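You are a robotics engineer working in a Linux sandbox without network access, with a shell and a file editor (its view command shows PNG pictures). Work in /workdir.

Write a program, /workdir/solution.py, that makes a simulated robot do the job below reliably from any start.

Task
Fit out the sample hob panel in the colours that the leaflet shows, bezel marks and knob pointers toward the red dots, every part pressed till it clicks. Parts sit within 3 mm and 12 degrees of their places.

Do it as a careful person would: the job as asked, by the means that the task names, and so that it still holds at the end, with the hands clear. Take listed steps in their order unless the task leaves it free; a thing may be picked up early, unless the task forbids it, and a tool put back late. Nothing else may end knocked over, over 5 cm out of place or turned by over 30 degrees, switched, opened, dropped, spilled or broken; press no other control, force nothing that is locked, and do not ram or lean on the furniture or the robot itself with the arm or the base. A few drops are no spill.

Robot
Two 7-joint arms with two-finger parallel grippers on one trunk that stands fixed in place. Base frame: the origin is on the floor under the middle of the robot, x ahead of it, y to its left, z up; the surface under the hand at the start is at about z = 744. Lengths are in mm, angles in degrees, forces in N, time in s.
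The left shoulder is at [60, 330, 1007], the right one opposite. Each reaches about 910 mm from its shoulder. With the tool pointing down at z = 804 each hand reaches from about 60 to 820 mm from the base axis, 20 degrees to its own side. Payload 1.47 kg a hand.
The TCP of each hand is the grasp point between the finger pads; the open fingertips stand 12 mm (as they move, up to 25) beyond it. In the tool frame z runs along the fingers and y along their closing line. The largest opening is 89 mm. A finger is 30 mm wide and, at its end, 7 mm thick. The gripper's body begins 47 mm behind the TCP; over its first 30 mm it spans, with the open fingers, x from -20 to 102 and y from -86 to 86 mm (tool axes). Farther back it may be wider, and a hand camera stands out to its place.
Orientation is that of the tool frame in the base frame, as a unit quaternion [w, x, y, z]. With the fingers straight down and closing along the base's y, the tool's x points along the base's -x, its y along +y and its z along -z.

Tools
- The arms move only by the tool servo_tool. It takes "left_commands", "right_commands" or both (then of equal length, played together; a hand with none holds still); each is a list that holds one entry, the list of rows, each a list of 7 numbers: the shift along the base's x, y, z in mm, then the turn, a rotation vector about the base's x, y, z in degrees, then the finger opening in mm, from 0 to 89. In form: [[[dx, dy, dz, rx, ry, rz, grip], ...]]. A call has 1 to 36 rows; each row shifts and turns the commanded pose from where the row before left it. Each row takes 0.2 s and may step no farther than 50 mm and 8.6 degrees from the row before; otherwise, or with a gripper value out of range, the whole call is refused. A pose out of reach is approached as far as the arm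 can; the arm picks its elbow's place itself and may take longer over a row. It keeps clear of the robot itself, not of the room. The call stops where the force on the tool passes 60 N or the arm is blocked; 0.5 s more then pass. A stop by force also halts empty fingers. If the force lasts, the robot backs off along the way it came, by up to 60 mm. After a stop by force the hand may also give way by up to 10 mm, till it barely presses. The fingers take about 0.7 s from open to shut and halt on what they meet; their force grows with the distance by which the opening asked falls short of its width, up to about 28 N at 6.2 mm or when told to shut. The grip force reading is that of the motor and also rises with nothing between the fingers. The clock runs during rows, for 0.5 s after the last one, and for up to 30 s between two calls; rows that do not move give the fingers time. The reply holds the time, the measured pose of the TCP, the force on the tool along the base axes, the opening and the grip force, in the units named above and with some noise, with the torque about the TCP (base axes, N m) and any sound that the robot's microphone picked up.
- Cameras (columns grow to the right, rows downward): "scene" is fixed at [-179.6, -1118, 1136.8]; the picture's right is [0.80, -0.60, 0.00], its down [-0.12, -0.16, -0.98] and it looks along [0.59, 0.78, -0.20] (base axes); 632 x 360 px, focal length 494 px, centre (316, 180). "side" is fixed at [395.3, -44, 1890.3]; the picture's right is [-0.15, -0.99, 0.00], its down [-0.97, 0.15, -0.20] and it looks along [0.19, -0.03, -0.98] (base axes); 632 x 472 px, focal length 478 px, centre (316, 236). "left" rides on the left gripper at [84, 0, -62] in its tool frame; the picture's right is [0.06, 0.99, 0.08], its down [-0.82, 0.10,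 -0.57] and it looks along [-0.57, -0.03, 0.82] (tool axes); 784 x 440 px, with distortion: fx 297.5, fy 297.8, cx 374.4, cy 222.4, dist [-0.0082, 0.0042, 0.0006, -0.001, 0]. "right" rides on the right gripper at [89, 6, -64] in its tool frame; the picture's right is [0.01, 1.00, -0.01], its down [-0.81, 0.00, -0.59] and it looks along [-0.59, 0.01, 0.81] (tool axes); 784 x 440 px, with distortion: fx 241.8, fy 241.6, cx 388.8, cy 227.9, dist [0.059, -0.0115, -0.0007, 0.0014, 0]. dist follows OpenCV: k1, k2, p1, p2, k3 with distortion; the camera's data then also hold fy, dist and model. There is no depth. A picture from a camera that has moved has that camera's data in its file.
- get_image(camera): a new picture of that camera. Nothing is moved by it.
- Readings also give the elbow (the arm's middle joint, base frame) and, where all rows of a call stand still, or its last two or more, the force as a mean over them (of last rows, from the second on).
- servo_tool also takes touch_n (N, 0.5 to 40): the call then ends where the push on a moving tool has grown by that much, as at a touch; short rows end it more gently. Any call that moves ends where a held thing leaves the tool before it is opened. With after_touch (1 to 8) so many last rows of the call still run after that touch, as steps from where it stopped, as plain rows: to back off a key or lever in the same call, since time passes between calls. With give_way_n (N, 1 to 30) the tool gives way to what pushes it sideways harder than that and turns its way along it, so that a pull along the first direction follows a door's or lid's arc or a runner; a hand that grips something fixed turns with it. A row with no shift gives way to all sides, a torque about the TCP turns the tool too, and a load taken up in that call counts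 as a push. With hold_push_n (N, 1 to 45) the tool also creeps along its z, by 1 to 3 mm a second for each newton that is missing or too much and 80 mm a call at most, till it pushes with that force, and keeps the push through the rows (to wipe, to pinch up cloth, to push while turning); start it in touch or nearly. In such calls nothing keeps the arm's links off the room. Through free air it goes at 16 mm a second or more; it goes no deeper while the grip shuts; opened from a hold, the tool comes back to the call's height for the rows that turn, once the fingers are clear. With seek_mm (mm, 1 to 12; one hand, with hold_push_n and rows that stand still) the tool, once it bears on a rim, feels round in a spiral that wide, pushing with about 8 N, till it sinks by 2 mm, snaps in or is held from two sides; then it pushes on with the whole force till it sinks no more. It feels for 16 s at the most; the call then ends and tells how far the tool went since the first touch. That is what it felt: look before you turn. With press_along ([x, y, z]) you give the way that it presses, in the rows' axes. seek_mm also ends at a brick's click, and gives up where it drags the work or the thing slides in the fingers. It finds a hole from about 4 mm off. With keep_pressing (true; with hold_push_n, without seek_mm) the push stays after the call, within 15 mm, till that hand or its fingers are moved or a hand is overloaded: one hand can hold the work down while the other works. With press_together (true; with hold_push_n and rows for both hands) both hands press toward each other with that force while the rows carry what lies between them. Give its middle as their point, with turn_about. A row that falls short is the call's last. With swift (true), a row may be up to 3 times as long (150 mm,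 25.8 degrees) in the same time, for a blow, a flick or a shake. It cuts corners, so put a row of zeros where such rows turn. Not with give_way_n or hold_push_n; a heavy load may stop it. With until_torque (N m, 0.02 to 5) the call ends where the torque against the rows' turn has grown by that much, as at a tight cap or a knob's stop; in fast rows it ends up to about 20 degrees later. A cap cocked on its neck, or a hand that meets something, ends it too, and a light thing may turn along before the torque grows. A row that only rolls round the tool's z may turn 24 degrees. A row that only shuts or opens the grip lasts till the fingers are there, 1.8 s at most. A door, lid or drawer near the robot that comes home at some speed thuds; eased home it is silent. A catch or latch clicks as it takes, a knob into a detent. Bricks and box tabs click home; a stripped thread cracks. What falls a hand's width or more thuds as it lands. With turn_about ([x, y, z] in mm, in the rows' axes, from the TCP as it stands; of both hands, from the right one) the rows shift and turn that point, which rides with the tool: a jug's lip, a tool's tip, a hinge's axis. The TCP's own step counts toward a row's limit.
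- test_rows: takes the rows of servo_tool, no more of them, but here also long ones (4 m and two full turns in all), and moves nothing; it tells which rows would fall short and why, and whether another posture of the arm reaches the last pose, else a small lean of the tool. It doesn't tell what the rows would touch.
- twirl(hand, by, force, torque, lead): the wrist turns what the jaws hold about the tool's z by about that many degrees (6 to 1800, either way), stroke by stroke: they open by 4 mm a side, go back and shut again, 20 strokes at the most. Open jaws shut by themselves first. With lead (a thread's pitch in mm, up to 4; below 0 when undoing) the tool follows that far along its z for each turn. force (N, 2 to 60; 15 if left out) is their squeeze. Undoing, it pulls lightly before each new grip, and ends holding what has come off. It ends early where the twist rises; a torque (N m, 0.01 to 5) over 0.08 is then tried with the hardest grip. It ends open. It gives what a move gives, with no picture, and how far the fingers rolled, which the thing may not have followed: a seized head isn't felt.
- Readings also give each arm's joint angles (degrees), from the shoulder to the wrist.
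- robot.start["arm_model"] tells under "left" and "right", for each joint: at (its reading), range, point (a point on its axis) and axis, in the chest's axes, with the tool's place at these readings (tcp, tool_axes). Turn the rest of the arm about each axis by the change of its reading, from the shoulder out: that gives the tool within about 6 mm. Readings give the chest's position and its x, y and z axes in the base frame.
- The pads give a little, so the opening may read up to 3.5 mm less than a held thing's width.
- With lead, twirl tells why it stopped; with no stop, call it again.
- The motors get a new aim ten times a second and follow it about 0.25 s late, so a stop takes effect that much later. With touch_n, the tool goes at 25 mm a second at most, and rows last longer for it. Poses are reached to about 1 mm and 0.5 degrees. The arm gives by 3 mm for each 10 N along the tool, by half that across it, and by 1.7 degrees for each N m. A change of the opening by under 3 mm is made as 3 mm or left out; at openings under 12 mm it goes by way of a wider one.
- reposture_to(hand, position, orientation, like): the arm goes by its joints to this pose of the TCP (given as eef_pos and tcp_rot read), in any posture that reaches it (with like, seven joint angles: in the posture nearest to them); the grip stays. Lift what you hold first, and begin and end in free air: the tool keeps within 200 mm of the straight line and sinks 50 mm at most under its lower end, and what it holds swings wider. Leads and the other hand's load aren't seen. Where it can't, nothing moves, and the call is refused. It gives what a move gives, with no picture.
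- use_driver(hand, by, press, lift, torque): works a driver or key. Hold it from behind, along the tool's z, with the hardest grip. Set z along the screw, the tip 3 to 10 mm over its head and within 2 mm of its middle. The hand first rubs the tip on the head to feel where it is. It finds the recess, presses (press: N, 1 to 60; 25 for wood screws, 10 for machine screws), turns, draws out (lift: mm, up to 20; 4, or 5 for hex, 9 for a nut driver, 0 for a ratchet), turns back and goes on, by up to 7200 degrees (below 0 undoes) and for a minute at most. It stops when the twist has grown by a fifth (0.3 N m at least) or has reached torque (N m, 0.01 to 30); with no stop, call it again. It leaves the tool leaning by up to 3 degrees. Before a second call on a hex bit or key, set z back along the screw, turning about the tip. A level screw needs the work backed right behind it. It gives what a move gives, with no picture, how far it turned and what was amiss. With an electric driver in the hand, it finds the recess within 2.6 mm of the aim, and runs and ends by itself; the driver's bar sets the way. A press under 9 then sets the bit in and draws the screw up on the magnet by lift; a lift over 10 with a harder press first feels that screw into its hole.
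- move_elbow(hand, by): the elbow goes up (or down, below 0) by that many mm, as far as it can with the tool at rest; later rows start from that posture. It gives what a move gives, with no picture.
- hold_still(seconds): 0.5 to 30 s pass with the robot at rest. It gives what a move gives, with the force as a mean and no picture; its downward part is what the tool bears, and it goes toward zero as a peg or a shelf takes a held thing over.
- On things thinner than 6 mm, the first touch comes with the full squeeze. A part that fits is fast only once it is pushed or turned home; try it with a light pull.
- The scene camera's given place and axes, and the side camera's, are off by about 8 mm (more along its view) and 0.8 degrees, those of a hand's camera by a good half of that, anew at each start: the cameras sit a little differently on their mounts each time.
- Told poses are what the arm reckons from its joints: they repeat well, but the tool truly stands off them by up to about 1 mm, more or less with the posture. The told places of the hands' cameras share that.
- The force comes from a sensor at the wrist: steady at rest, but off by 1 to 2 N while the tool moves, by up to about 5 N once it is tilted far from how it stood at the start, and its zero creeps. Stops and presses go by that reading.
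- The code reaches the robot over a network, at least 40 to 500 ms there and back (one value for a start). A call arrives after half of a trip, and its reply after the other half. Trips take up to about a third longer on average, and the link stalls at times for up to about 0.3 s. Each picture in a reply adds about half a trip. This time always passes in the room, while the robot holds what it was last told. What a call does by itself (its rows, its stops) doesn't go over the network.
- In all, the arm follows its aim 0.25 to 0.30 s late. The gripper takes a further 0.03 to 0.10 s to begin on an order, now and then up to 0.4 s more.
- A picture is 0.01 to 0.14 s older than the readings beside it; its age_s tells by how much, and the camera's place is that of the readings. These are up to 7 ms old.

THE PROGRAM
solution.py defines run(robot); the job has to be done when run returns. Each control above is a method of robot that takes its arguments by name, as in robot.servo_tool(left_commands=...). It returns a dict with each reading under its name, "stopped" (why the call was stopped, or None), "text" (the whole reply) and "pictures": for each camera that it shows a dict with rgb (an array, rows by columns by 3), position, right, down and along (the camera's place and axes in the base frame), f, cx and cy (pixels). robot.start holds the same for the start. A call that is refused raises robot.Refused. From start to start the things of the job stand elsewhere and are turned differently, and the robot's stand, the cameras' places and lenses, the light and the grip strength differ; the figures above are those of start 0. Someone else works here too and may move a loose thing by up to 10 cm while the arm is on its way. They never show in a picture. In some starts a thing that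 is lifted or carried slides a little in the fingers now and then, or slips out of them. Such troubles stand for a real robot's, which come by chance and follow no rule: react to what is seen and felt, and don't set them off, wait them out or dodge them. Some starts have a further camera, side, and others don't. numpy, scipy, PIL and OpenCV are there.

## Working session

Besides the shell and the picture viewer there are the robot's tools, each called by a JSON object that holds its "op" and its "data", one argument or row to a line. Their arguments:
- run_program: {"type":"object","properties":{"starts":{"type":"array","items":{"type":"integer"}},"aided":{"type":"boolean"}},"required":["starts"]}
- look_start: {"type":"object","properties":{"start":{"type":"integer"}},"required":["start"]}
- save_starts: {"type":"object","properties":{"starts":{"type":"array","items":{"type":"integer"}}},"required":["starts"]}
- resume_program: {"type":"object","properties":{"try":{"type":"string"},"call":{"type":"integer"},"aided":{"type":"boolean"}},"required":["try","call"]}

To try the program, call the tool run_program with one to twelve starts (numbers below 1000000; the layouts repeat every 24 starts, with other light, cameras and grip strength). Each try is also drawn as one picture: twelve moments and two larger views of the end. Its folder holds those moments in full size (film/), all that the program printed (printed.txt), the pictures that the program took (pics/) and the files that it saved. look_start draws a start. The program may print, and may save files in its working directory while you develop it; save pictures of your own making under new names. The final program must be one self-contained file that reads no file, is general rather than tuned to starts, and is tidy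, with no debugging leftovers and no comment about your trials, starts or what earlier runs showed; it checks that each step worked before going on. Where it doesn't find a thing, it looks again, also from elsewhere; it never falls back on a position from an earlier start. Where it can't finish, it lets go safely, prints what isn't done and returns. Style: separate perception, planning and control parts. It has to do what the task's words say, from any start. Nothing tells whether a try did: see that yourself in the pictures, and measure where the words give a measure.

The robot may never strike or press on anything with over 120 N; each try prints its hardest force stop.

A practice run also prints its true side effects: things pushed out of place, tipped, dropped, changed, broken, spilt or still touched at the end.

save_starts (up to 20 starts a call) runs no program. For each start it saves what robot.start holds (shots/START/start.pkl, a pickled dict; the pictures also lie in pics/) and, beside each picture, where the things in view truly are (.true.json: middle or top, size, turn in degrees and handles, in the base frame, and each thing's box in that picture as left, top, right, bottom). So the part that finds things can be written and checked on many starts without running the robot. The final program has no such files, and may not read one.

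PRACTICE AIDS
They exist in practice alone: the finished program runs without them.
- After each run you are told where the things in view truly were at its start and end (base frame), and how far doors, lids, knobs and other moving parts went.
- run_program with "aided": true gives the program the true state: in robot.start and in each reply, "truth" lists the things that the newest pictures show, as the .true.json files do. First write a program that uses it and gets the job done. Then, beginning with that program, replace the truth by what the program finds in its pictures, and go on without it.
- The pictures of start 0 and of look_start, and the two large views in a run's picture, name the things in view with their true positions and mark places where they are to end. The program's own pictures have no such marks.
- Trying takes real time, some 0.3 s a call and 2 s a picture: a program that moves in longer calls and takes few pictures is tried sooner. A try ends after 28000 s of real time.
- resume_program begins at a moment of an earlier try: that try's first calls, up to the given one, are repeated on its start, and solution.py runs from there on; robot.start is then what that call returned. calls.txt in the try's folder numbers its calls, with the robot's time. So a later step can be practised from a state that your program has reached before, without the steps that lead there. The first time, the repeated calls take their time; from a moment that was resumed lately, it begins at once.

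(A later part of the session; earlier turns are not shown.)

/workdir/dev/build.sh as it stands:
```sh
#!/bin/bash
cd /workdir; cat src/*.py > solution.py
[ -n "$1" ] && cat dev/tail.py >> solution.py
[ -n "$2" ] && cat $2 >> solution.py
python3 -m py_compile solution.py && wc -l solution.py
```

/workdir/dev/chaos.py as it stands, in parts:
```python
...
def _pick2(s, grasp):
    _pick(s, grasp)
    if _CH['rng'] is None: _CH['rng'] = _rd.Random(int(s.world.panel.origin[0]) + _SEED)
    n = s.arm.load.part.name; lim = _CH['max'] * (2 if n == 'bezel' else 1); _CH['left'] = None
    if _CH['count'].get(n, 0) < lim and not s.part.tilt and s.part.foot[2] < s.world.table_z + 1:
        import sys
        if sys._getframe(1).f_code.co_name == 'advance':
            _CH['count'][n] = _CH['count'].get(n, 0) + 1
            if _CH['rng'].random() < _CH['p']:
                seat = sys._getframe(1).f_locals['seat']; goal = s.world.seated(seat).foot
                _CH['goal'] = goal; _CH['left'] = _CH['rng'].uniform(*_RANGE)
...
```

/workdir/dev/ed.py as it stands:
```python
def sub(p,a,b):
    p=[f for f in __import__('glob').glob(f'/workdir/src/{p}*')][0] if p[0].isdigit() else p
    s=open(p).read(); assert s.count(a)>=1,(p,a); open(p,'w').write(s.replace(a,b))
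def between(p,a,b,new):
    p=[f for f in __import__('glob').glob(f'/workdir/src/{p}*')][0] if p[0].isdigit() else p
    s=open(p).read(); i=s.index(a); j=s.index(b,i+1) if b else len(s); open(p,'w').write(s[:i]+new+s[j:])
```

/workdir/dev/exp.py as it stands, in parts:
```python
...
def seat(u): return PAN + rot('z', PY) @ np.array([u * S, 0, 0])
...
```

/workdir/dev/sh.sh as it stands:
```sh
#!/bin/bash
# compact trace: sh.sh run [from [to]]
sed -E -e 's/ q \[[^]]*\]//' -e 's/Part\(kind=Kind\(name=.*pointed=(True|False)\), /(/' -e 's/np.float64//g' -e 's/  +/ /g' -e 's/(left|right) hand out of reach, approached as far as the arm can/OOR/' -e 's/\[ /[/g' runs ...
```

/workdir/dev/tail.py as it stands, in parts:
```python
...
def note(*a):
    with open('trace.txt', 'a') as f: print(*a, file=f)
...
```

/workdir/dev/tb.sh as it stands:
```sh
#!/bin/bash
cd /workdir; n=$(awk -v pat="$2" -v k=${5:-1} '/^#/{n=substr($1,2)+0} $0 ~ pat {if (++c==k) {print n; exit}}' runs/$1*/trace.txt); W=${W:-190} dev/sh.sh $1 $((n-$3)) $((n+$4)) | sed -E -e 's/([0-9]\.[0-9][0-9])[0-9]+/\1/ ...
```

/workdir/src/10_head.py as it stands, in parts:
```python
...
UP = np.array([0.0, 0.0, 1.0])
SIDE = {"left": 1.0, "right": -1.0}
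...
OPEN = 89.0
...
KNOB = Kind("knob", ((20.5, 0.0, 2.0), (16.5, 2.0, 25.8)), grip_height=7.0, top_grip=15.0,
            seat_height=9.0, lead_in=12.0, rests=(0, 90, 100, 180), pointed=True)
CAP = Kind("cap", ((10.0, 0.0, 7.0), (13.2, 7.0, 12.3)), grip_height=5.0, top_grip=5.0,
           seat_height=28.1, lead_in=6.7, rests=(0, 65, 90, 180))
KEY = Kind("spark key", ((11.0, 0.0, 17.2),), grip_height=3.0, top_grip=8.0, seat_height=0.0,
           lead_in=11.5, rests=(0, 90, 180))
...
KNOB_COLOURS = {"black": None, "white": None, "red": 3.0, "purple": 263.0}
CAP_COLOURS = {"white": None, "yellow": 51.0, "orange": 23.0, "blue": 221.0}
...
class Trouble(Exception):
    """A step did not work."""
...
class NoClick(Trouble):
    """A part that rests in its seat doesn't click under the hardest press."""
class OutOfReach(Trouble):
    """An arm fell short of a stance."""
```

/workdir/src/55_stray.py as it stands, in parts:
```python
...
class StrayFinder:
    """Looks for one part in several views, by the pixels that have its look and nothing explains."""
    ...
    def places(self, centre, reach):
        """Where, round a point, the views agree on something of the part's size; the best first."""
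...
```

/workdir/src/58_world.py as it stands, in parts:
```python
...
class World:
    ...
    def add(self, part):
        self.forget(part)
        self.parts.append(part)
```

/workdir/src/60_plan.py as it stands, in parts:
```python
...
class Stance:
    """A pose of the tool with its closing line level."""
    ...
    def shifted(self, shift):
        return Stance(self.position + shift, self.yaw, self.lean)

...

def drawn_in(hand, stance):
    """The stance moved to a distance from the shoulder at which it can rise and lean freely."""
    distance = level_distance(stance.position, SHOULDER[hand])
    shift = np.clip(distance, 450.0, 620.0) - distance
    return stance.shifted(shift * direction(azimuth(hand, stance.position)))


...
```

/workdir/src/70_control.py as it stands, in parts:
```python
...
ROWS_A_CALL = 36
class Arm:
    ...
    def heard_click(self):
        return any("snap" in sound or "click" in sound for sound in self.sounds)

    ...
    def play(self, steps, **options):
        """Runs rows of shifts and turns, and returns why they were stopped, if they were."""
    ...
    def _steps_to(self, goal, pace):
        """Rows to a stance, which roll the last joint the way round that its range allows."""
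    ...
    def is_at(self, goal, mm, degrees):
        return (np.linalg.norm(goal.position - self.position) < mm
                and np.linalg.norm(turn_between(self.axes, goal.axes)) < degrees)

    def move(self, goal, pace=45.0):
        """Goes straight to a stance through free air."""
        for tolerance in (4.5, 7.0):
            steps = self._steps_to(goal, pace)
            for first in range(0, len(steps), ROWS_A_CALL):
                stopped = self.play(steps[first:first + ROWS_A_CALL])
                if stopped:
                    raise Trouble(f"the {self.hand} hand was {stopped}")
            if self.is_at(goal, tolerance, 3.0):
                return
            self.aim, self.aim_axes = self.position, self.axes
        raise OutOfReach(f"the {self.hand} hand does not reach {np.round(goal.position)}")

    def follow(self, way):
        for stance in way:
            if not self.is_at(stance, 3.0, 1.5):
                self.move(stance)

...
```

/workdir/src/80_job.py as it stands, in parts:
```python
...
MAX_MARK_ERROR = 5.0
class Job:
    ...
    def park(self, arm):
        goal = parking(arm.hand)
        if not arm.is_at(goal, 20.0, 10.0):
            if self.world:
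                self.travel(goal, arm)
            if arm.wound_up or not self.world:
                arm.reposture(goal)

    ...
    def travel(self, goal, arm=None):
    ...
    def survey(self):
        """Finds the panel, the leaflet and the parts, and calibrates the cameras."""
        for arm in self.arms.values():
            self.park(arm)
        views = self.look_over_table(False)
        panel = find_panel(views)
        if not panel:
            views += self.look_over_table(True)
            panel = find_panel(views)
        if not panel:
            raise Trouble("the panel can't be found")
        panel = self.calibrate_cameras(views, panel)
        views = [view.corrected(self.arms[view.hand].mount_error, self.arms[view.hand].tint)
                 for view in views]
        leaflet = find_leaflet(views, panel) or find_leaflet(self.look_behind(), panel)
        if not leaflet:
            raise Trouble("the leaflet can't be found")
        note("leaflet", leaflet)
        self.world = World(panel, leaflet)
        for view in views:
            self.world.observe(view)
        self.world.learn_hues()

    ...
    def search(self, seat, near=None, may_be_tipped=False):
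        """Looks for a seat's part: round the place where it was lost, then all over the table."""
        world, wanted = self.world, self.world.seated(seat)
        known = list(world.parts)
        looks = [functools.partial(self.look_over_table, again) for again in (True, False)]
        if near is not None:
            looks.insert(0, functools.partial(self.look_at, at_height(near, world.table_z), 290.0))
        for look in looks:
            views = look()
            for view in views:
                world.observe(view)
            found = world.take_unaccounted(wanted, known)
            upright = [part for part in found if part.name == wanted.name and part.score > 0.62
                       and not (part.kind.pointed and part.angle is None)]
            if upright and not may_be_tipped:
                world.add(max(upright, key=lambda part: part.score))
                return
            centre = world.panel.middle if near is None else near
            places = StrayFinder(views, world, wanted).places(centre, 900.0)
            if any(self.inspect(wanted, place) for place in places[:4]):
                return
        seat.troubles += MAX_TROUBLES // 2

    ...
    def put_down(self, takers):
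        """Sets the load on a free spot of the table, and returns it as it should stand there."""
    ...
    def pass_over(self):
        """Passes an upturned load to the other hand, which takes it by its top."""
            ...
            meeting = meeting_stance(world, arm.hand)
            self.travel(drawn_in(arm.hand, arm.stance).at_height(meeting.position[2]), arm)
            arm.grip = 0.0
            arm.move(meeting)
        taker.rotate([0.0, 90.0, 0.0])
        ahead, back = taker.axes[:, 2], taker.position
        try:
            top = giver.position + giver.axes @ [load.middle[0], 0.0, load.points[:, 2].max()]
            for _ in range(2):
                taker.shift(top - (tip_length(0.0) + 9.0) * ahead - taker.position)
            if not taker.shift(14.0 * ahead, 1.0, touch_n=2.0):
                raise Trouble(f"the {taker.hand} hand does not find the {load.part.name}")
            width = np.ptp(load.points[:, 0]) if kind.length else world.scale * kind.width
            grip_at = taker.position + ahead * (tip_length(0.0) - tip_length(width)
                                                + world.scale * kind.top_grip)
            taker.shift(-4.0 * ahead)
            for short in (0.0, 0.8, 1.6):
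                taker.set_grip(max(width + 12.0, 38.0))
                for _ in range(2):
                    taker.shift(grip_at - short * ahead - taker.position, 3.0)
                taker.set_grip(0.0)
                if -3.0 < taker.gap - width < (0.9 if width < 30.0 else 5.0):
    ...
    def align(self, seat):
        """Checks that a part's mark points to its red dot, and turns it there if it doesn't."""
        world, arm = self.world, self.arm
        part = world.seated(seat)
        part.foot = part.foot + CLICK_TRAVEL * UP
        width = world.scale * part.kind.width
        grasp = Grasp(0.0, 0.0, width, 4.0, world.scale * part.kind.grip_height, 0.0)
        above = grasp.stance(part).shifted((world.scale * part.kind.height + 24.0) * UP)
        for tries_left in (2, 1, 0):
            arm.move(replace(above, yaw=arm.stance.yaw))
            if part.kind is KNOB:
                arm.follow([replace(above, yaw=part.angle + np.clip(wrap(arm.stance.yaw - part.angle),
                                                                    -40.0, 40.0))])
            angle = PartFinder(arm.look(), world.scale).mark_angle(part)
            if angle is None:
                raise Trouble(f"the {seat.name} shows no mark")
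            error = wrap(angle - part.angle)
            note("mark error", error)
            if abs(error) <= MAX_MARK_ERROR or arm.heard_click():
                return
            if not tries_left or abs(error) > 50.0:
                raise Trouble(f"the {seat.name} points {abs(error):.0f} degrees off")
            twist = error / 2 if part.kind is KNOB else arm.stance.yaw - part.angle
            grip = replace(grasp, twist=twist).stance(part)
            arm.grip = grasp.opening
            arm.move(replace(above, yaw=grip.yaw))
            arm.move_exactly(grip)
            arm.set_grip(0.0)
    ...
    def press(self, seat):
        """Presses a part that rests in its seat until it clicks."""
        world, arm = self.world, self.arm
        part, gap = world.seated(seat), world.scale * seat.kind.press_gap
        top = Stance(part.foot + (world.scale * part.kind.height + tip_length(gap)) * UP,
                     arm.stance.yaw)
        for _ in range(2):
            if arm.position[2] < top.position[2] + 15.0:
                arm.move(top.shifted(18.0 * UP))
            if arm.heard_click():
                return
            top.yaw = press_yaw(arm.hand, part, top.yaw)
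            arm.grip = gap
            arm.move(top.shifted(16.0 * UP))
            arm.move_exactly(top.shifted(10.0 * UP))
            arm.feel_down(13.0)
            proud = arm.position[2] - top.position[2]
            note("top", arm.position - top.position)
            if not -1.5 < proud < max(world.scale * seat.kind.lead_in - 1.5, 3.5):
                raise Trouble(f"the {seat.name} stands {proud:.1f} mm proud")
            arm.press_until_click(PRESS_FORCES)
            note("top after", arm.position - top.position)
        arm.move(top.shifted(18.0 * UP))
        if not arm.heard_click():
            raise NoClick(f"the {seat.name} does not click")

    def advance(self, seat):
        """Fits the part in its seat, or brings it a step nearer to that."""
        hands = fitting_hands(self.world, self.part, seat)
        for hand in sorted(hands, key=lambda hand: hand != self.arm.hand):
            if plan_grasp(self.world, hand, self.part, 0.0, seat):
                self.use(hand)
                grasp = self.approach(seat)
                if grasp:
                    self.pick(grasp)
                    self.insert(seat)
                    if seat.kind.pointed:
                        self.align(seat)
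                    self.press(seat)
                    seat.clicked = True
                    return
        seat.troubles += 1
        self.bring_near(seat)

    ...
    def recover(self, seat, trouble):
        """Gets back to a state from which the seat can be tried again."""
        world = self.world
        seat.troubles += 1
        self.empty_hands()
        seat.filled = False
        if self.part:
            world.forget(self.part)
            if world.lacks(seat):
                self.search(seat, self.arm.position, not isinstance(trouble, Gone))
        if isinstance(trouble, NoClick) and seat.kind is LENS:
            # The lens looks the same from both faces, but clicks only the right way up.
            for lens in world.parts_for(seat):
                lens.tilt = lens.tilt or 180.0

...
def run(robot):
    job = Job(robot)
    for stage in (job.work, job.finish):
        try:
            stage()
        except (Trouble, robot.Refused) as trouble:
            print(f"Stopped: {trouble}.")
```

```bash
cd /workdir; cat > /tmp/e.py <<'E'
exec(open('dev/ed.py').read())
between('70','    def move(self, goal','    def follow(','''    def move(self, goal, pace=45.0):
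        """Goes straight to a stance through free air."""
        for tolerance in (4.5, 6.0, 7.0):
            steps = self._steps_to(goal, pace)
            for first in range(0, len(steps), ROWS_A_CALL):
                stopped = self.play(steps[first:first + ROWS_A_CALL])
                # Open fingers that have borne hard on a part count as having held it.
                if "left the tool" in stopped and not self.load:
                    break
                if stopped:
                    raise Trouble(f"the {self.hand} hand was {stopped}")
            if self.is_at(goal, tolerance, 3.0):
                return
            self.aim, self.aim_axes = self.position, self.axes
        raise OutOfReach(f"the {self.hand} hand does not reach {np.round(goal.position)}")

''')
sub('80','''            if abs(error) <= MAX_MARK_ERROR or arm.heard_click():
''','''            if abs(error) <= MAX_MARK_ERROR + 3.0 * arm.heard_click():
''')
sub('80','''        for _ in range(2):
            if arm.position[2] < top.position[2] + 15.0:
                arm.move(top.shifted(18.0 * UP))
            if arm.heard_click():
                return
''','''        for tries_left in (2, 1, 0):
            seat.clicked = arm.heard_click()
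            if arm.position[2] < top.position[2] + 15.0:
                arm.move(top.shifted(18.0 * UP))
            if seat.clicked:
                return
            if not tries_left:
                raise NoClick(f"the {seat.name} does not click")
''')
sub('80','''        arm.move(top.shifted(18.0 * UP))
        if not arm.heard_click():
            raise NoClick(f"the {seat.name} does not click")
''','')
sub('80','''                    self.press(seat)
                    seat.clicked = True
''','''                    self.press(seat)
''')
sub('80','''        seat.filled = False
        if self.part:
''','''        seat.filled = seat.clicked
        if self.part and not seat.clicked:
''')
sub('80','''            places = StrayFinder(views, world, wanted).places(centre, 900.0)
''','''            places = StrayFinder(views, world, wanted).places(centre, 900.0) if views else []
''')
sub('80','except (Trouble, robot.Refused) as trouble:','except Exception as trouble:')
E
python3 /tmp/e.py; dev/build.sh dev; python3 dev/ins.py 015 | grep -v -E '^(bezel|knob|cap|key|lens)$' | tr '|' '\n' | grep -v -E '^ ?015_[0-9]+ p[0-9.]+ (S3 p[0-2]\.[0-9]? )?(m-?[0-3] )?t[0-2]\.[0-9]? \* a-?[01]\.[0-9]? ?$' | tr '\n' '|'
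```

```text
2395 solution.py
 015_114 p1.6 m1 t1.6 * a0.4 the left hand was stopped in row 1 (left hand): the held thing left the tool; the commanded pose is now the measured one | 015_114 p6.8 S3? p1.3 m-1 t1.6 * a-0.1 | 015_116 p7.3 S3 * p0.3 m-1 | 015_117 p8.1 S3 p1.4 m1 t1.9 * a0.8 the left hand was stopped in row 1 (left hand): the held thing left the tool; the commanded pose is now the measured one | 015_112 p11.1 S3? p1.5 m-1 t1. * a-0.2 | 015_112 p12.3 S3? p1.7 m1 t0.9 * a-0.3 | 015_118 p9.9 S3? p1. m1 t0.1 * a-0.8| 015_114 p4.5 S3 * p0.7 | 015_115 p2.7 S3 * p0.7 | 015_117 p5.3 S3 p5.3 p1.7 t1.9 * a0.5 | 015_118 p4.9 S3 * p0.8| 015_112 p11. S3 p1.7 * t1.6 a1.5 | 015_114 p10.8 S3 p9.8 p10. S4 p1.7 * | 015_115 p10. S3 p1.8 * | 015_117 p11.5 S3 p1.9 * |015_111 p3.2 S3 * p0.4 | 015_116 p3.7 S3? p3. p5.9 S4 p3.3 t1.2 * a-0. |
```

{"op": "run_program", "data": {
  "starts": [113,119,120,121,122,124,135,123],
  "aided": true
}}

```text
start 113: the program ran to its end; ended at 667 s after 417 calls; force stops 0; side effects: none; picture: runs/016_start113/film.png
truly, at the start (base frame, mm): knob bezel middle [736.0, 76.0, 736.0], turned -62.0 degrees; knob bezel middle [593.0, 465.0, 736.0], turned -46.0 degrees; knob bezel middle [695.0, 306.0, 736.0], turned 120.0 degrees; knob bezel middle [660.0, 546.0, 736.0], turned -66.0 degrees; hob knob middle [599.0, -101.0, 744.0], turned -40.0 degrees; hob knob middle [564.0, 362.0, 744.0], turned 35.0 degrees; hob knob middle [623.0, -271.0, 744.0], turned 56.0 degrees; hob knob middle [721.0, -186.0, 744.0], turned -34.0 degrees; centre cap middle [745.0, 423.0, 737.0], turned 115.0 degrees; centre cap middle [572.0, 151.0, 737.0], turned 92.0 degrees; centre cap middle [484.0, 250.0, 737.0], turned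 -4.0 degrees; centre cap middle [471.0, 337.0, 737.0], turned 59.0 degrees; timer lens middle [550.0, 52.0, 739.0], turned 61.0 degrees; spark key middle [797.0, 78.0, 740.0], turned -119.0 degrees
truly, at the end (base frame, mm): knob bezel middle [644.0, 69.0, 757.0], turned -84.0 degrees; knob bezel middle [622.0, 265.0, 757.0], turned -84.0 degrees; knob bezel middle [636.0, 134.0, 757.0], turned -84.0 degrees; knob bezel middle [629.0, 199.0, 757.0], turned -83.0 degrees; hob knob middle [622.0, 265.0, 774.0], turned -83.0 degrees; hob knob middle [629.0, 199.0, 774.0], turned -84.0 degrees; hob knob middle [636.0, 134.0, 774.0], turned -85.0 degrees; hob knob middle [644.0, 69.0, 774.0], turned -85.0 degrees; centre cap middle [622.0, 265.0, 785.0], turned 175.0 degrees; centre cap middle [629.0, 199.0, 785.0], turned 73.0 degrees; centre cap middle [636.0, 134.0, 785.0], turned -2.0 degrees; centre cap middle [644.0, 69.0, 785.0], turned 61.0 degrees; timer lens middle [651.0, 4.0, 760.0], turned 96.0 degrees; spark key middle [657.0, -45.0, 761.0], turned -175.0 degrees
All parts have clicked home.
panel (array([621.7, 265. , 753.1]), np.float64(-83.8), np.float64(0.936))

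start 119: the program ran to its end; ended at 722 s after 418 calls; force stops 0; side effects: none; picture: runs/016_start119/film.png
truly, at the start (base frame, mm): knob bezel middle [696.0, 229.0, 745.0], turned -106.0 degrees; knob bezel middle [610.0, 419.0, 745.0], turned -14.0 degrees; knob bezel middle [497.0, 171.0, 745.0], turned 170.0 degrees; knob bezel middle [615.0, 581.0, 745.0], turned 31.0 degrees; hob knob middle [418.0, -17.0, 754.0], turned -162.0 degrees; hob knob middle [513.0, 86.0, 754.0], turned -81.0 degrees; hob knob middle [701.0, 103.0, 754.0], turned -13.0 degrees; hob knob middle [710.0, -31.0, 754.0], turned -70.0 degrees; centre cap middle [519.0, 277.0, 746.0], turned -172.0 degrees; centre cap middle [745.0, 404.0, 746.0], turned -139.0 degrees; centre cap middle [799.0, -3.0, 746.0], turned -66.0 degrees; centre cap middle [697.0, 331.0, 746.0], turned 17.0 degrees; timer lens middle [517.0, 454.0, 748.0], turned 173.0 degrees; spark key middle [707.0, -248.0, 749.0], turned 140.0 degrees
truly, at the end (base frame, mm): knob bezel middle [612.0, 170.0, 767.0], turned -83.0 degrees; knob bezel middle [604.0, 241.0, 767.0], turned -83.0 degrees; knob bezel middle [620.0, 99.0, 767.0], turned -82.0 degrees; knob bezel middle [596.0, 312.0, 767.0], turned -86.0 degrees; hob knob middle [596.0, 312.0, 786.0], turned -84.0 degrees; hob knob middle [604.0, 241.0, 786.0], turned -84.0 degrees; hob knob middle [612.0, 170.0, 786.0], turned -83.0 degrees; hob knob middle [620.0, 99.0, 786.0], turned -84.0 degrees; centre cap middle [596.0, 312.0, 798.0], turned 169.0 degrees; centre cap middle [604.0, 241.0, 798.0], turned -136.0 degrees; centre cap middle [612.0, 170.0, 798.0], turned -71.0 degrees; centre cap middle [620.0, 99.0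, 798.0], turned 19.0 degrees; timer lens middle [628.0, 28.0, 771.0], turned 96.0 degrees; spark key middle [634.0, -25.0, 772.0], turned -139.0 degrees
All parts have clicked home.
panel (array([595.4, 311.9, 763.8]), np.float64(-83.3), np.float64(1.017))

start 120: the program ran to its end; ended at 743 s after 428 calls; force stops 0; side effects: none; picture: runs/016_start120/film.png
truly, at the start (base frame, mm): knob bezel middle [619.0, 202.0, 749.0], turned -166.0 degrees; knob bezel middle [754.0, -365.0, 749.0], turned 163.0 degrees; knob bezel middle [775.0, 14.0, 749.0], turned -65.0 degrees; knob bezel middle [732.0, 380.0, 749.0], turned 136.0 degrees; hob knob middle [546.0, -368.0, 758.0], turned 71.0 degrees; hob knob middle [404.0, -131.0, 758.0], turned 174.0 degrees; hob knob middle [577.0, -513.0, 758.0], turned -67.0 degrees; hob knob middle [650.0, -334.0, 758.0], turned 147.0 degrees; centre cap middle [613.0, 350.0, 751.0], turned -36.0 degrees; centre cap middle [795.0, 136.0, 751.0], turned -118.0 degrees; centre cap middle [718.0, -156.0, 751.0], turned -110.0 degrees; centre cap middle [524.0, -98.0, 751.0], turned 146.0 degrees; timer lens middle [494.0, 183.0, 752.0], turned -106.0 degrees; spark key middle [433.0, -295.0, 753.0], turned 142.0 degrees
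truly, at the end (base frame, mm): knob bezel middle [603.0, 89.0, 772.0], turned -92.0 degrees; knob bezel middle [595.0, -126.0, 772.0], turned -91.0 degrees; knob bezel middle [598.0, -54.0, 772.0], turned -92.0 degrees; knob bezel middle [600.0, 17.0, 772.0], turned -91.0 degrees; hob knob middle [603.0, 89.0, 790.0], turned -90.0 degrees; hob knob middle [600.0, 17.0, 790.0], turned -93.0 degrees; hob knob middle [598.0, -54.0, 790.0], turned -92.0 degrees; hob knob middle [595.0, -126.0, 790.0], turned -91.0 degrees; centre cap middle [603.0, 89.0, 802.0], turned -54.0 degrees; centre cap middle [600.0, 17.0, 802.0], turned -109.0 degrees; centre cap middle [598.0, -54.0, 802.0], turned -82.0 degrees; centre cap middle [595.0, -126.0, 802.0], turned 159.0 degrees; timer lens middle [593.0, -198.0, 775.0], turned -92.0 degrees
Trying again: the white cap is not where it was.
All parts have clicked home.
panel (array([602.8,  88.8, 767.1]), np.float64(-92.1), np.float64(1.024))

start 121: the program ran to its end; ended at 750 s after 462 calls; force stops 0; side effects: none; picture: runs/016_start121/film.png
truly, at the start (base frame, mm): knob bezel middle [485.0, 520.0, 743.0], turned 1.0 degrees; knob bezel middle [604.0, 345.0, 743.0], turned 74.0 degrees; knob bezel middle [667.0, 494.0, 743.0], turned 78.0 degrees; knob bezel middle [724.0, 406.0, 743.0], turned -79.0 degrees; hob knob middle [718.0, 51.0, 751.0], turned -136.0 degrees; hob knob middle [498.0, -17.0, 751.0], turned 119.0 degrees; hob knob middle [459.0, -278.0, 751.0], turned -5.0 degrees; hob knob middle [796.0, 4.0, 751.0], turned 158.0 degrees; centre cap middle [776.0, -118.0, 744.0], turned -114.0 degrees; centre cap middle [451.0, 294.0, 744.0], turned 40.0 degrees; centre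 cap middle [799.0, 292.0, 744.0], turned -114.0 degrees; centre cap middle [794.0, -245.0, 744.0], turned 74.0 degrees; timer lens middle [746.0, 155.0, 746.0], turned -178.0 degrees; spark key middle [617.0, -410.0, 747.0], turned -33.0 degrees
truly, at the end (base frame, mm): knob bezel middle [632.0, 95.0, 764.0], turned -88.0 degrees; knob bezel middle [625.0, 232.0, 764.0], turned -89.0 degrees; knob bezel middle [628.0, 163.0, 764.0], turned -89.0 degrees; knob bezel middle [635.0, 27.0, 764.0], turned -89.0 degrees; hob knob middle [625.0, 232.0, 782.0], turned -88.0 degrees; hob knob middle [628.0, 163.0, 782.0], turned -88.0 degrees; hob knob middle [632.0, 95.0, 782.0], turned -88.0 degrees; hob knob middle [635.0, 27.0, 782.0], turned -87.0 degrees; centre cap middle [625.0, 232.0, 793.0], turned -103.0 degrees; centre cap middle [628.0, 163.0, 793.0], turned 98.0 degrees; centre cap middle [632.0, 95.0, 793.0], turned -110.0 degrees; centre cap middle [635.0, 27.0, 793.0], turned 72.0 degrees; timer lens middle [639.0, -41.0, 768.0], turned 93.0 degrees; spark key middle [641.0, -92.0, 769.0], turned 45.0 degrees
All parts have clicked home.
panel (array([624.8, 231.3, 760.9]), np.float64(-87.0), np.float64(0.969))

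start 122: the program ran to its end; ended at 733 s after 420 calls; force stops 0; side effects: none; picture: runs/016_start122/film.png
truly, at the start (base frame, mm): knob bezel middle [416.0, 332.0, 737.0], turned 83.0 degrees; knob bezel middle [738.0, 168.0, 737.0], turned -110.0 degrees; knob bezel middle [716.0, -88.0, 737.0], turned 139.0 degrees; knob bezel middle [447.0, -6.0, 737.0], turned 77.0 degrees; hob knob middle [661.0, -248.0, 746.0], turned 172.0 degrees; hob knob middle [584.0, -311.0, 746.0], turned 48.0 degrees; hob knob middle [696.0, -441.0, 746.0], turned -11.0 degrees; hob knob middle [664.0, -140.0, 746.0], turned -47.0 degrees; centre cap middle [497.0, 146.0, 739.0], turned 83.0 degrees; centre cap middle [675.0, 98.0, 739.0], turned -68.0 degrees; centre cap middle [779.0, -260.0, 739.0], turned 97.0 degrees; centre cap middle [744.0, 311.0, 739.0], turned 32.0 degrees; timer lens middle [587.0, 302.0, 740.0], turned -37.0 degrees; spark key middle [364.0, -184.0, 741.0], turned 23.0 degrees
truly, at the end (base frame, mm): knob bezel middle [572.0, 183.0, 759.0], turned -90.0 degrees; knob bezel middle [575.0, 114.0, 759.0], turned -90.0 degrees; knob bezel middle [580.0, -25.0, 759.0], turned -87.0 degrees; knob bezel middle [577.0, 44.0, 759.0], turned -90.0 degrees; hob knob middle [572.0, 183.0, 777.0], turned -88.0 degrees; hob knob middle [575.0, 114.0, 777.0], turned -88.0 degrees; hob knob middle [577.0, 44.0, 777.0], turned -88.0 degrees; hob knob middle [580.0, -25.0, 777.0], turned -88.0 degrees; centre cap middle [572.0, 183.0, 789.0], turned 70.0 degrees; centre cap middle [575.0, 114.0, 789.0], turned -71.0 degrees; centre cap middle [577.0, 44.0, 789.0], turned 119.0 degrees; centre cap middle [580.0, -25.0, 789.0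], turned -30.0 degrees; timer lens middle [582.0, -95.0, 762.0], turned -88.0 degrees
All parts have clicked home.
panel (array([572. , 182.3, 755.8]), np.float64(-88.1), np.float64(0.991))

start 124: the program ran to its end; ended at 717 s after 443 calls; force stops 0; side effects: none; picture: runs/016_start124/film.png
truly, at the start (base frame, mm): knob bezel middle [433.0, 416.0, 746.0], turned -173.0 degrees; knob bezel middle [613.0, 592.0, 746.0], turned -51.0 degrees; knob bezel middle [734.0, 259.0, 746.0], turned -52.0 degrees; knob bezel middle [799.0, 431.0, 746.0], turned -6.0 degrees; hob knob middle [510.0, 123.0, 755.0], turned 109.0 degrees; hob knob middle [724.0, 147.0, 755.0], turned 88.0 degrees; hob knob middle [548.0, -21.0, 755.0], turned 158.0 degrees; hob knob middle [501.0, -213.0, 755.0], turned 153.0 degrees; centre cap middle [438.0, 280.0, 748.0], turned -159.0 degrees; centre cap middle [697.0, 446.0, 748.0], turned -79.0 degrees; centre cap middle [750.0, 22.0, 748.0], turned 76.0 degrees; centre cap middle [712.0, 65.0, 748.0], turned -112.0 degrees; timer lens middle [496.0, 489.0, 749.0], turned 73.0 degrees; spark key middle [701.0, -121.0, 750.0], turned 89.0 degrees
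truly, at the end (base frame, mm): knob bezel middle [618.0, 261.0, 769.0], turned -81.0 degrees; knob bezel middle [606.0, 333.0, 769.0], turned -81.0 degrees; knob bezel middle [641.0, 116.0, 769.0], turned -82.0 degrees; knob bezel middle [630.0, 189.0, 769.0], turned -82.0 degrees; hob knob middle [606.0, 333.0, 788.0], turned -81.0 degrees; hob knob middle [618.0, 261.0, 788.0], turned -80.0 degrees; hob knob middle [641.0, 116.0, 788.0], turned -81.0 degrees; centre cap middle [606.0, 333.0, 800.0], turned -96.0 degrees; centre cap middle [618.0, 261.0, 800.0], turned 53.0 degrees; centre cap middle [630.0, 189.0, 800.0], turned 81.0 degrees; centre cap middle [641.0, 116.0, 800.0], turned -121.0 degrees; timer lens middle [653.0, 44.0, 773.0], turned -81.0 degrees; spark key middle [662.0, -10.0, 774.0], turned 172.0 degrees
Trying again: the blue cap has slipped out of the fingers.
All parts have clicked home.
panel (array([607.1, 333. , 764.9]), np.float64(-81.1), np.float64(1.047))

start 135: the program ran to its end; ended at 728 s after 383 calls; force stops 0; side effects: none; picture: runs/016_start135/film.png
truly, at the start (base frame, mm): knob bezel middle [440.0, 1.0, 746.0], turned 173.0 degrees; knob bezel middle [583.0, 362.0, 746.0], turned 162.0 degrees; knob bezel middle [463.0, 89.0, 746.0], turned 3.0 degrees; knob bezel middle [436.0, -179.0, 746.0], turned 58.0 degrees; hob knob middle [683.0, -371.0, 755.0], turned 12.0 degrees; hob knob middle [604.0, -222.0, 755.0], turned 71.0 degrees; hob knob middle [873.0, -272.0, 755.0], turned 74.0 degrees; hob knob middle [692.0, -228.0, 755.0], turned -122.0 degrees; centre cap middle [650.0, 132.0, 748.0], turned -119.0 degrees; centre cap middle [610.0, -314.0, 748.0], turned 159.0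 degrees; centre cap middle [487.0, 207.0, 748.0], turned -28.0 degrees; centre cap middle [486.0, -82.0, 748.0], turned -39.0 degrees; timer lens middle [446.0, 293.0, 749.0], turned 95.0 degrees; spark key middle [580.0, 467.0, 750.0], turned -118.0 degrees
truly, at the end (base frame, mm): knob bezel middle [588.0, 27.0, 768.0], turned -84.0 degrees; knob bezel middle [578.0, 164.0, 768.0], turned -85.0 degrees; knob bezel middle [583.0, 96.0, 768.0], turned -86.0 degrees; knob bezel middle [592.0, -41.0, 768.0], turned -88.0 degrees; hob knob middle [578.0, 164.0, 785.0], turned -87.0 degrees; hob knob middle [583.0, 96.0, 785.0], turned -88.0 degrees; hob knob middle [588.0, 27.0, 785.0], turned -86.0 degrees; hob knob middle [592.0, -41.0, 785.0], turned -87.0 degrees; centre cap middle [578.0, 164.0, 797.0], turned -130.0 degrees; centre cap middle [583.0, 96.0, 797.0], turned 179.0 degrees; centre cap middle [588.0, 27.0, 797.0], turned -29.0 degrees; centre cap middle [592.0, -41.0, 797.0], turned -40.0 degrees; timer lens middle [597.0, -110.0, 771.0], turned 94.0 degrees; spark key middle [600.0, -161.0, 772.0], turned -79.0 degrees
Trying again: the bezel is not where it was.
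All parts have clicked home.
panel (array([577.7, 163.8, 763.2]), np.float64(-86.2), np.float64(0.98))

start 123: the program ran to its end; ended at 896 s after 470 calls; force stops 0; side effects: none; picture: runs/016_start123/film.png
truly, at the start (base frame, mm): knob bezel middle [732.0, 268.0, 741.0], turned 155.0 degrees; knob bezel middle [622.0, 541.0, 741.0], turned -58.0 degrees; knob bezel middle [709.0, 402.0, 741.0], turned 149.0 degrees; knob bezel middle [698.0, 81.0, 741.0], turned -64.0 degrees; hob knob middle [700.0, -167.0, 750.0], turned -19.0 degrees; hob knob middle [719.0, -105.0, 750.0], turned 3.0 degrees; hob knob middle [713.0, -265.0, 750.0], turned -97.0 degrees; hob knob middle [485.0, -170.0, 750.0], turned -126.0 degrees; centre cap middle [558.0, -263.0, 743.0], turned -114.0 degrees; centre cap middle [784.0, -1.0, 743.0], turned -169.0 degrees; centre cap middle [862.0, -293.0, 743.0], turned -178.0 degrees; centre cap middle [467.0, 55.0, 743.0], turned -164.0 degrees; timer lens middle [432.0, 224.0, 744.0], turned 155.0 degrees; spark key middle [501.0, -3.0, 745.0], turned 130.0 degrees
truly, at the end (base frame, mm): knob bezel middle [579.0, 81.0, 764.0], turned -83.0 degrees; knob bezel middle [564.0, 228.0, 764.0], turned -85.0 degrees; knob bezel middle [571.0, 155.0, 764.0], turned -83.0 degrees; knob bezel middle [586.0, 7.0, 764.0], turned -84.0 degrees; hob knob middle [564.0, 228.0, 783.0], turned -84.0 degrees; hob knob middle [571.0, 155.0, 783.0], turned -83.0 degrees; hob knob middle [579.0, 81.0, 783.0], turned -84.0 degrees; hob knob middle [586.0, 7.0, 783.0], turned -85.0 degrees; centre cap middle [564.0, 228.0, 796.0], turned -106.0 degrees; centre cap middle [571.0, 155.0, 796.0], turned -156.0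 degrees; centre cap middle [579.0, 81.0, 796.0], turned -172.0 degrees; centre cap middle [586.0, 7.0, 796.0], turned -103.0 degrees; timer lens middle [594.0, -66.0, 768.0], turned 96.0 degrees; spark key middle [600.0, -121.0, 770.0], turned 72.0 degrees
Trying again: the yellow cap is not where it was.
All parts have clicked home.
panel (array([562.9, 228.4, 760.3]), np.float64(-84.1), np.float64(1.057))
```

View /workdir/runs/016_start124/film.png

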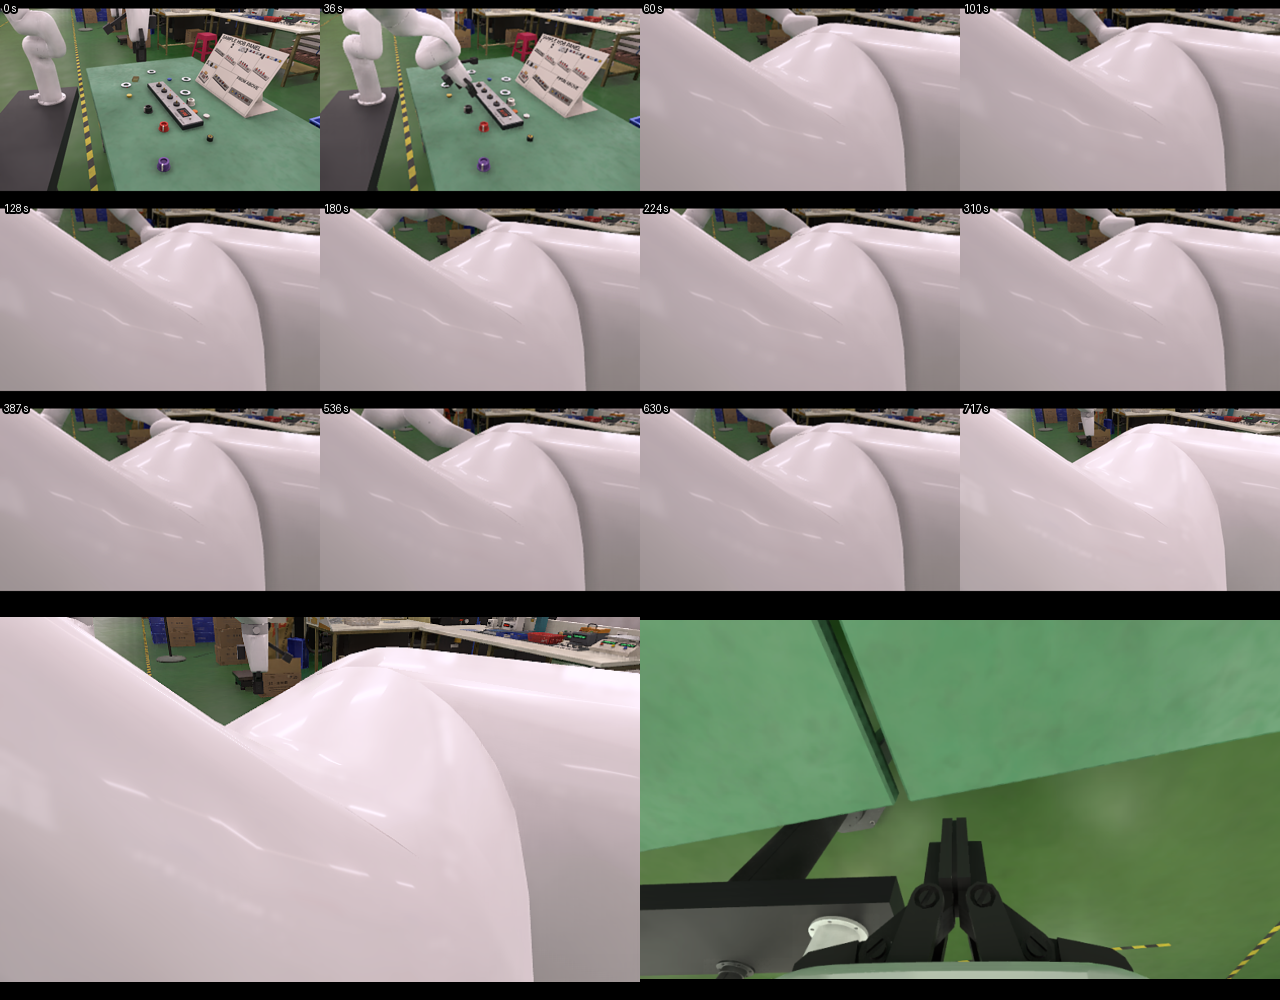

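```bash
cd /workdir; cat > dev/build.sh <<'E'
#!/bin/bash
cd /workdir; cat src/*.py > solution.py
[ -z "$1" ] && sed -i '/^ *note(.*)$/d' solution.py
[ -n "$1" ] && cat dev/tail.py >> solution.py
[ -n "$2" ] && cat $2 >> solution.py
python3 -m py_compile solution.py && wc -l solution.py
E
dev/tb.sh 016_start124 TROUBLE 5 14 1 | cut -c1-170; grep -h 'seek_mm' runs/01[56]*/trace.txt | grep -v SANK | sed -E 's/.*seek_mm=[0-9.]+//' | cut -c1-170 | head -20; grep -B3 -A12 'proud.* 3\.7\]' runs/015_start116/trace.txt | sed -E 's/ q \[[^]]*\]//; s/  +/ /g' | cut -c1-220 | tail -16
```

```text
#278 l  [697.8 444.7 811.8] F [0.1 0.6 0.1] g 39.2 
#279 l  [698.2 445.6 784. ] F [0.1 0.9 0.3] g 39.2 
#280 l  [698.2 445.4 770.7] F [0.2 0.6 0.2] g 39.2 touch_n=5.0 
#281 l  [698.6 445.6 771.5] F [-0.3 0.4 0.1] g 27.5 
#282 l  [698. 445. 829.3] F [0.3 1.1 -0.7] g 27.5 
#283 l  [712.6 274.1 844.9] F [0.1 0.5 0.2] g 0.0 the held thing left the tool
TROUBLE the blue cap has slipped out of the fingers
#284 l  [712.7 274. 855.1] F [0. 0.4 0.4] g 0.0 the held thing left the tool
#285 l  [647.7 235.1 920. ] F [0. 0.9 0. ] g 88.4 
#286 look 39 tour hob knob [13.0, 37.0, 132.2] rel 160 yaw -80.0 tilt 0
#287 l  [646.5 233. 912.2] F [0.1 0.7 0.6] g 88.4 
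#288 l reposture_to  [647.4 234.7 912.3] F [-0.4 0.4 0.2] g 88.4 hand=left position=[647.7, 235.1, 911.90] orientation=[0.0, -0.25, 0.96, 0.0
#289 l  [713.9 272.8 954.7] F [0.5 1. 0. ] g 88.4 
#290 look 40 tour centre cap [20.1, 43.1, 207.0] rel -152 yaw 73.0 tilt 0
#291 l  [731.9 346.6 918.5] F [0. 0.7 0.5] g 88.4 
#292 look 41 tour centre cap [-45.2, -117.9, 119.1] rel -81 yaw -96.0 tilt 0
STRAY 39 41 blue cap
inspect blue cap [696.7 228. 751.9]
#293 l  [702.3 219.3 845.8] F [0. 0.5 0.3] g 88.4 
#294 look 42 tour centre cap [10.6, 0.1, 97.9] rel 43 yaw 73.0 tilt 0
#295 l  [687.5 223.6 845.7] F [0. 0.9 0.4] g 88.4 
#296 look 43 tour centre cap [10.8, 0.9, 97.5] rel 133 yaw 73.0 tilt 0
#297 l  [706.8 234.6 844.9] F [0.1 0.6 0.3] g 88.4 
  the right tool went since the first touch: [0.6, -0.1, -0.1]
  the right tool went since the first touch: [0.4, -0.4, 0.0]
  the left tool went since the first touch: [-0.1, -0.6, -0.2]
  the right tool went since the first touch: [0.0, 0.9, -0.3]
  the right tool went since the first touch: [-0.5, 0.0, 0.0]
  the left tool went since the first touch: [-0.1, -0.4, 0.0]
  the left tool went since the first touch: [-0.5, 0.6, 0.2]
  the left tool went since the first touch: [0.0, 0.0, 0.1]
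  the right tool went since the first touch: [0.7, -0.4, -0.2]
  the left tool went since the first touch: [-0.4, -0.7, 0.1]
  the right tool went since the first touch: [-0.3, -0.2, 0.0]
  the left tool went since the first touch: [-0.1, -0.7, -0.3]
#438 r t 842.3 p [ 604. -246.1 846.4] F [ 0.8 -0.4 -0.5] g 33.7 
#439 r t 843.8 p [ 606.3 -244.6 803.2] F [ 0.8 -0.3 -0.7] g 33.7 
#440 r t 846.3 p [ 606.3 -244.5 796. ] F [1.1 0. 0.3] g 33.7 touch_n=2.0 TOUCH
proud [0.8 0.1 3.7]
#441 r t 863.8 p [ 606.2 -243.5 795.3] F [ 0.5 -6. 6.3] g 33.7 hold_push_n=4.5 seek_mm=3.0 the right tool went since the first touch: [0.0, 0.9, -0.3]
proud [0.7 1.1 3. ]
#442 r t 865.4 p [ 605.9 -242.9 796.1] F [ 7.8 -3.5 -8. ] g 33.7 
#443 r t 866.5 p [ 604.3 -239.2 803.3] F [ 1. -0.1 -0.2] g 34.0 
#444 r t 867.6 p [ 606.1 -245.4 805.8] F [ 0.9 0.1 -0.6] g 34.0 
#445 r t 869.9 p [ 606.1 -244.8 798.2] F [ 1.2 -0.1 -0.1] g 34.0 touch_n=2.0 TOUCH
proud [ 0.6 -0.2 5.9]
#446 r t 878.9 p [ 605.8 -243.3 795.6] F [1.2 0. 0.6] g 33.7 hold_push_n=4.5 seek_mm=4.0 SANK the right tool went since the first touch: [-0.5, 1.3, -2.3]
proud [0.3 1.3 3.3]
#447 r t 880.2 p [ 606.6 -243. 795.5] F [-4.5 -0.2 3.1] g 33.7 
#448 r t 881.4 p [ 606.3 -243. 795.6] F [ 0.5 -0.4 0. ] g 33.7 
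#449 r t 882.7 p [ 605.3 -243.5 796.4] F [ 5.8 -0.6 -1.3] g 33.7 
```

```bash
cd /workdir; cat > /tmp/e.py <<'E'
exec(open('dev/ed.py').read())
sub('60','''def drawn_in(hand''','''def last_stance(hand):
    """High over the near edge of the table, with the panel in sight."""
    return Stance(np.array([470.0, 200.0 * SIDE[hand], 1000.0]), 0.0, 35.0)


def drawn_in(hand''')
sub('80','''        for arm in self.arms.values():
            self.park(arm)


def run''','''        for arm in sorted(self.arms.values(), key=lambda arm: arm is not self.arm):
            arm.grip = OPEN
            self.travel(last_stance(arm.hand), arm)


def run''')
E
python3 /tmp/e.py; cat > dev/chaos2.py <<'E'

# DEV CHAOS 2: turns parts over on purpose
_done = set()
_pick = Job.pick
def _pick2(s, grasp):
    import sys
    _pick(s, grasp)
    part = s.arm.load.part; k = part.kind
    pickme = int(s.world.panel.origin[0]) % 4
    if sys._getframe(1).f_code.co_name != 'advance' or k in _done: return
    if part.colour and part.colour != list(KNOB_COLOURS if k is KNOB else CAP_COLOURS)[pickme]: return
    _done.add(k); note('CHAOS flip', part.name)
    s.arm.load.part = replace(part, kind=replace(k, sections=tuple((r, k.height - b, k.height - a) for r, a, b in k.sections[::-1]), top_grip={KNOB: 6.0, KEY: 2.6, CAP: 4.6}.get(k, k.top_grip)))
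    s.pass_over(); s.put_down(SIDE)
    raise Trouble('chaos flipped it')
Job.pick = _pick2
_fl = find_leaflet; _n = [0]
def find_leaflet(views, panel):
    _n[0] += 1; r = _fl(views, panel); note('LEAF', r)
    return r if _n[0] > 1 else None
E
python3 - <<'E'
s=open('/workdir/dev/chaos2.py').read()
s=s.replace("    _pick(s, grasp)\n","    if s.part.kind is KEY and KEY not in _done and sys._getframe(1).f_code.co_name == 'advance': grasp = replace(grasp, tip_height=9.2)\n    _pick(s, grasp)\n").replace('KEY: 2.6, ','')
open('/workdir/dev/chaos2.py','w').write(s)
E
dev/build.sh dev dev/chaos2.py
```

```text
2422 solution.py
```

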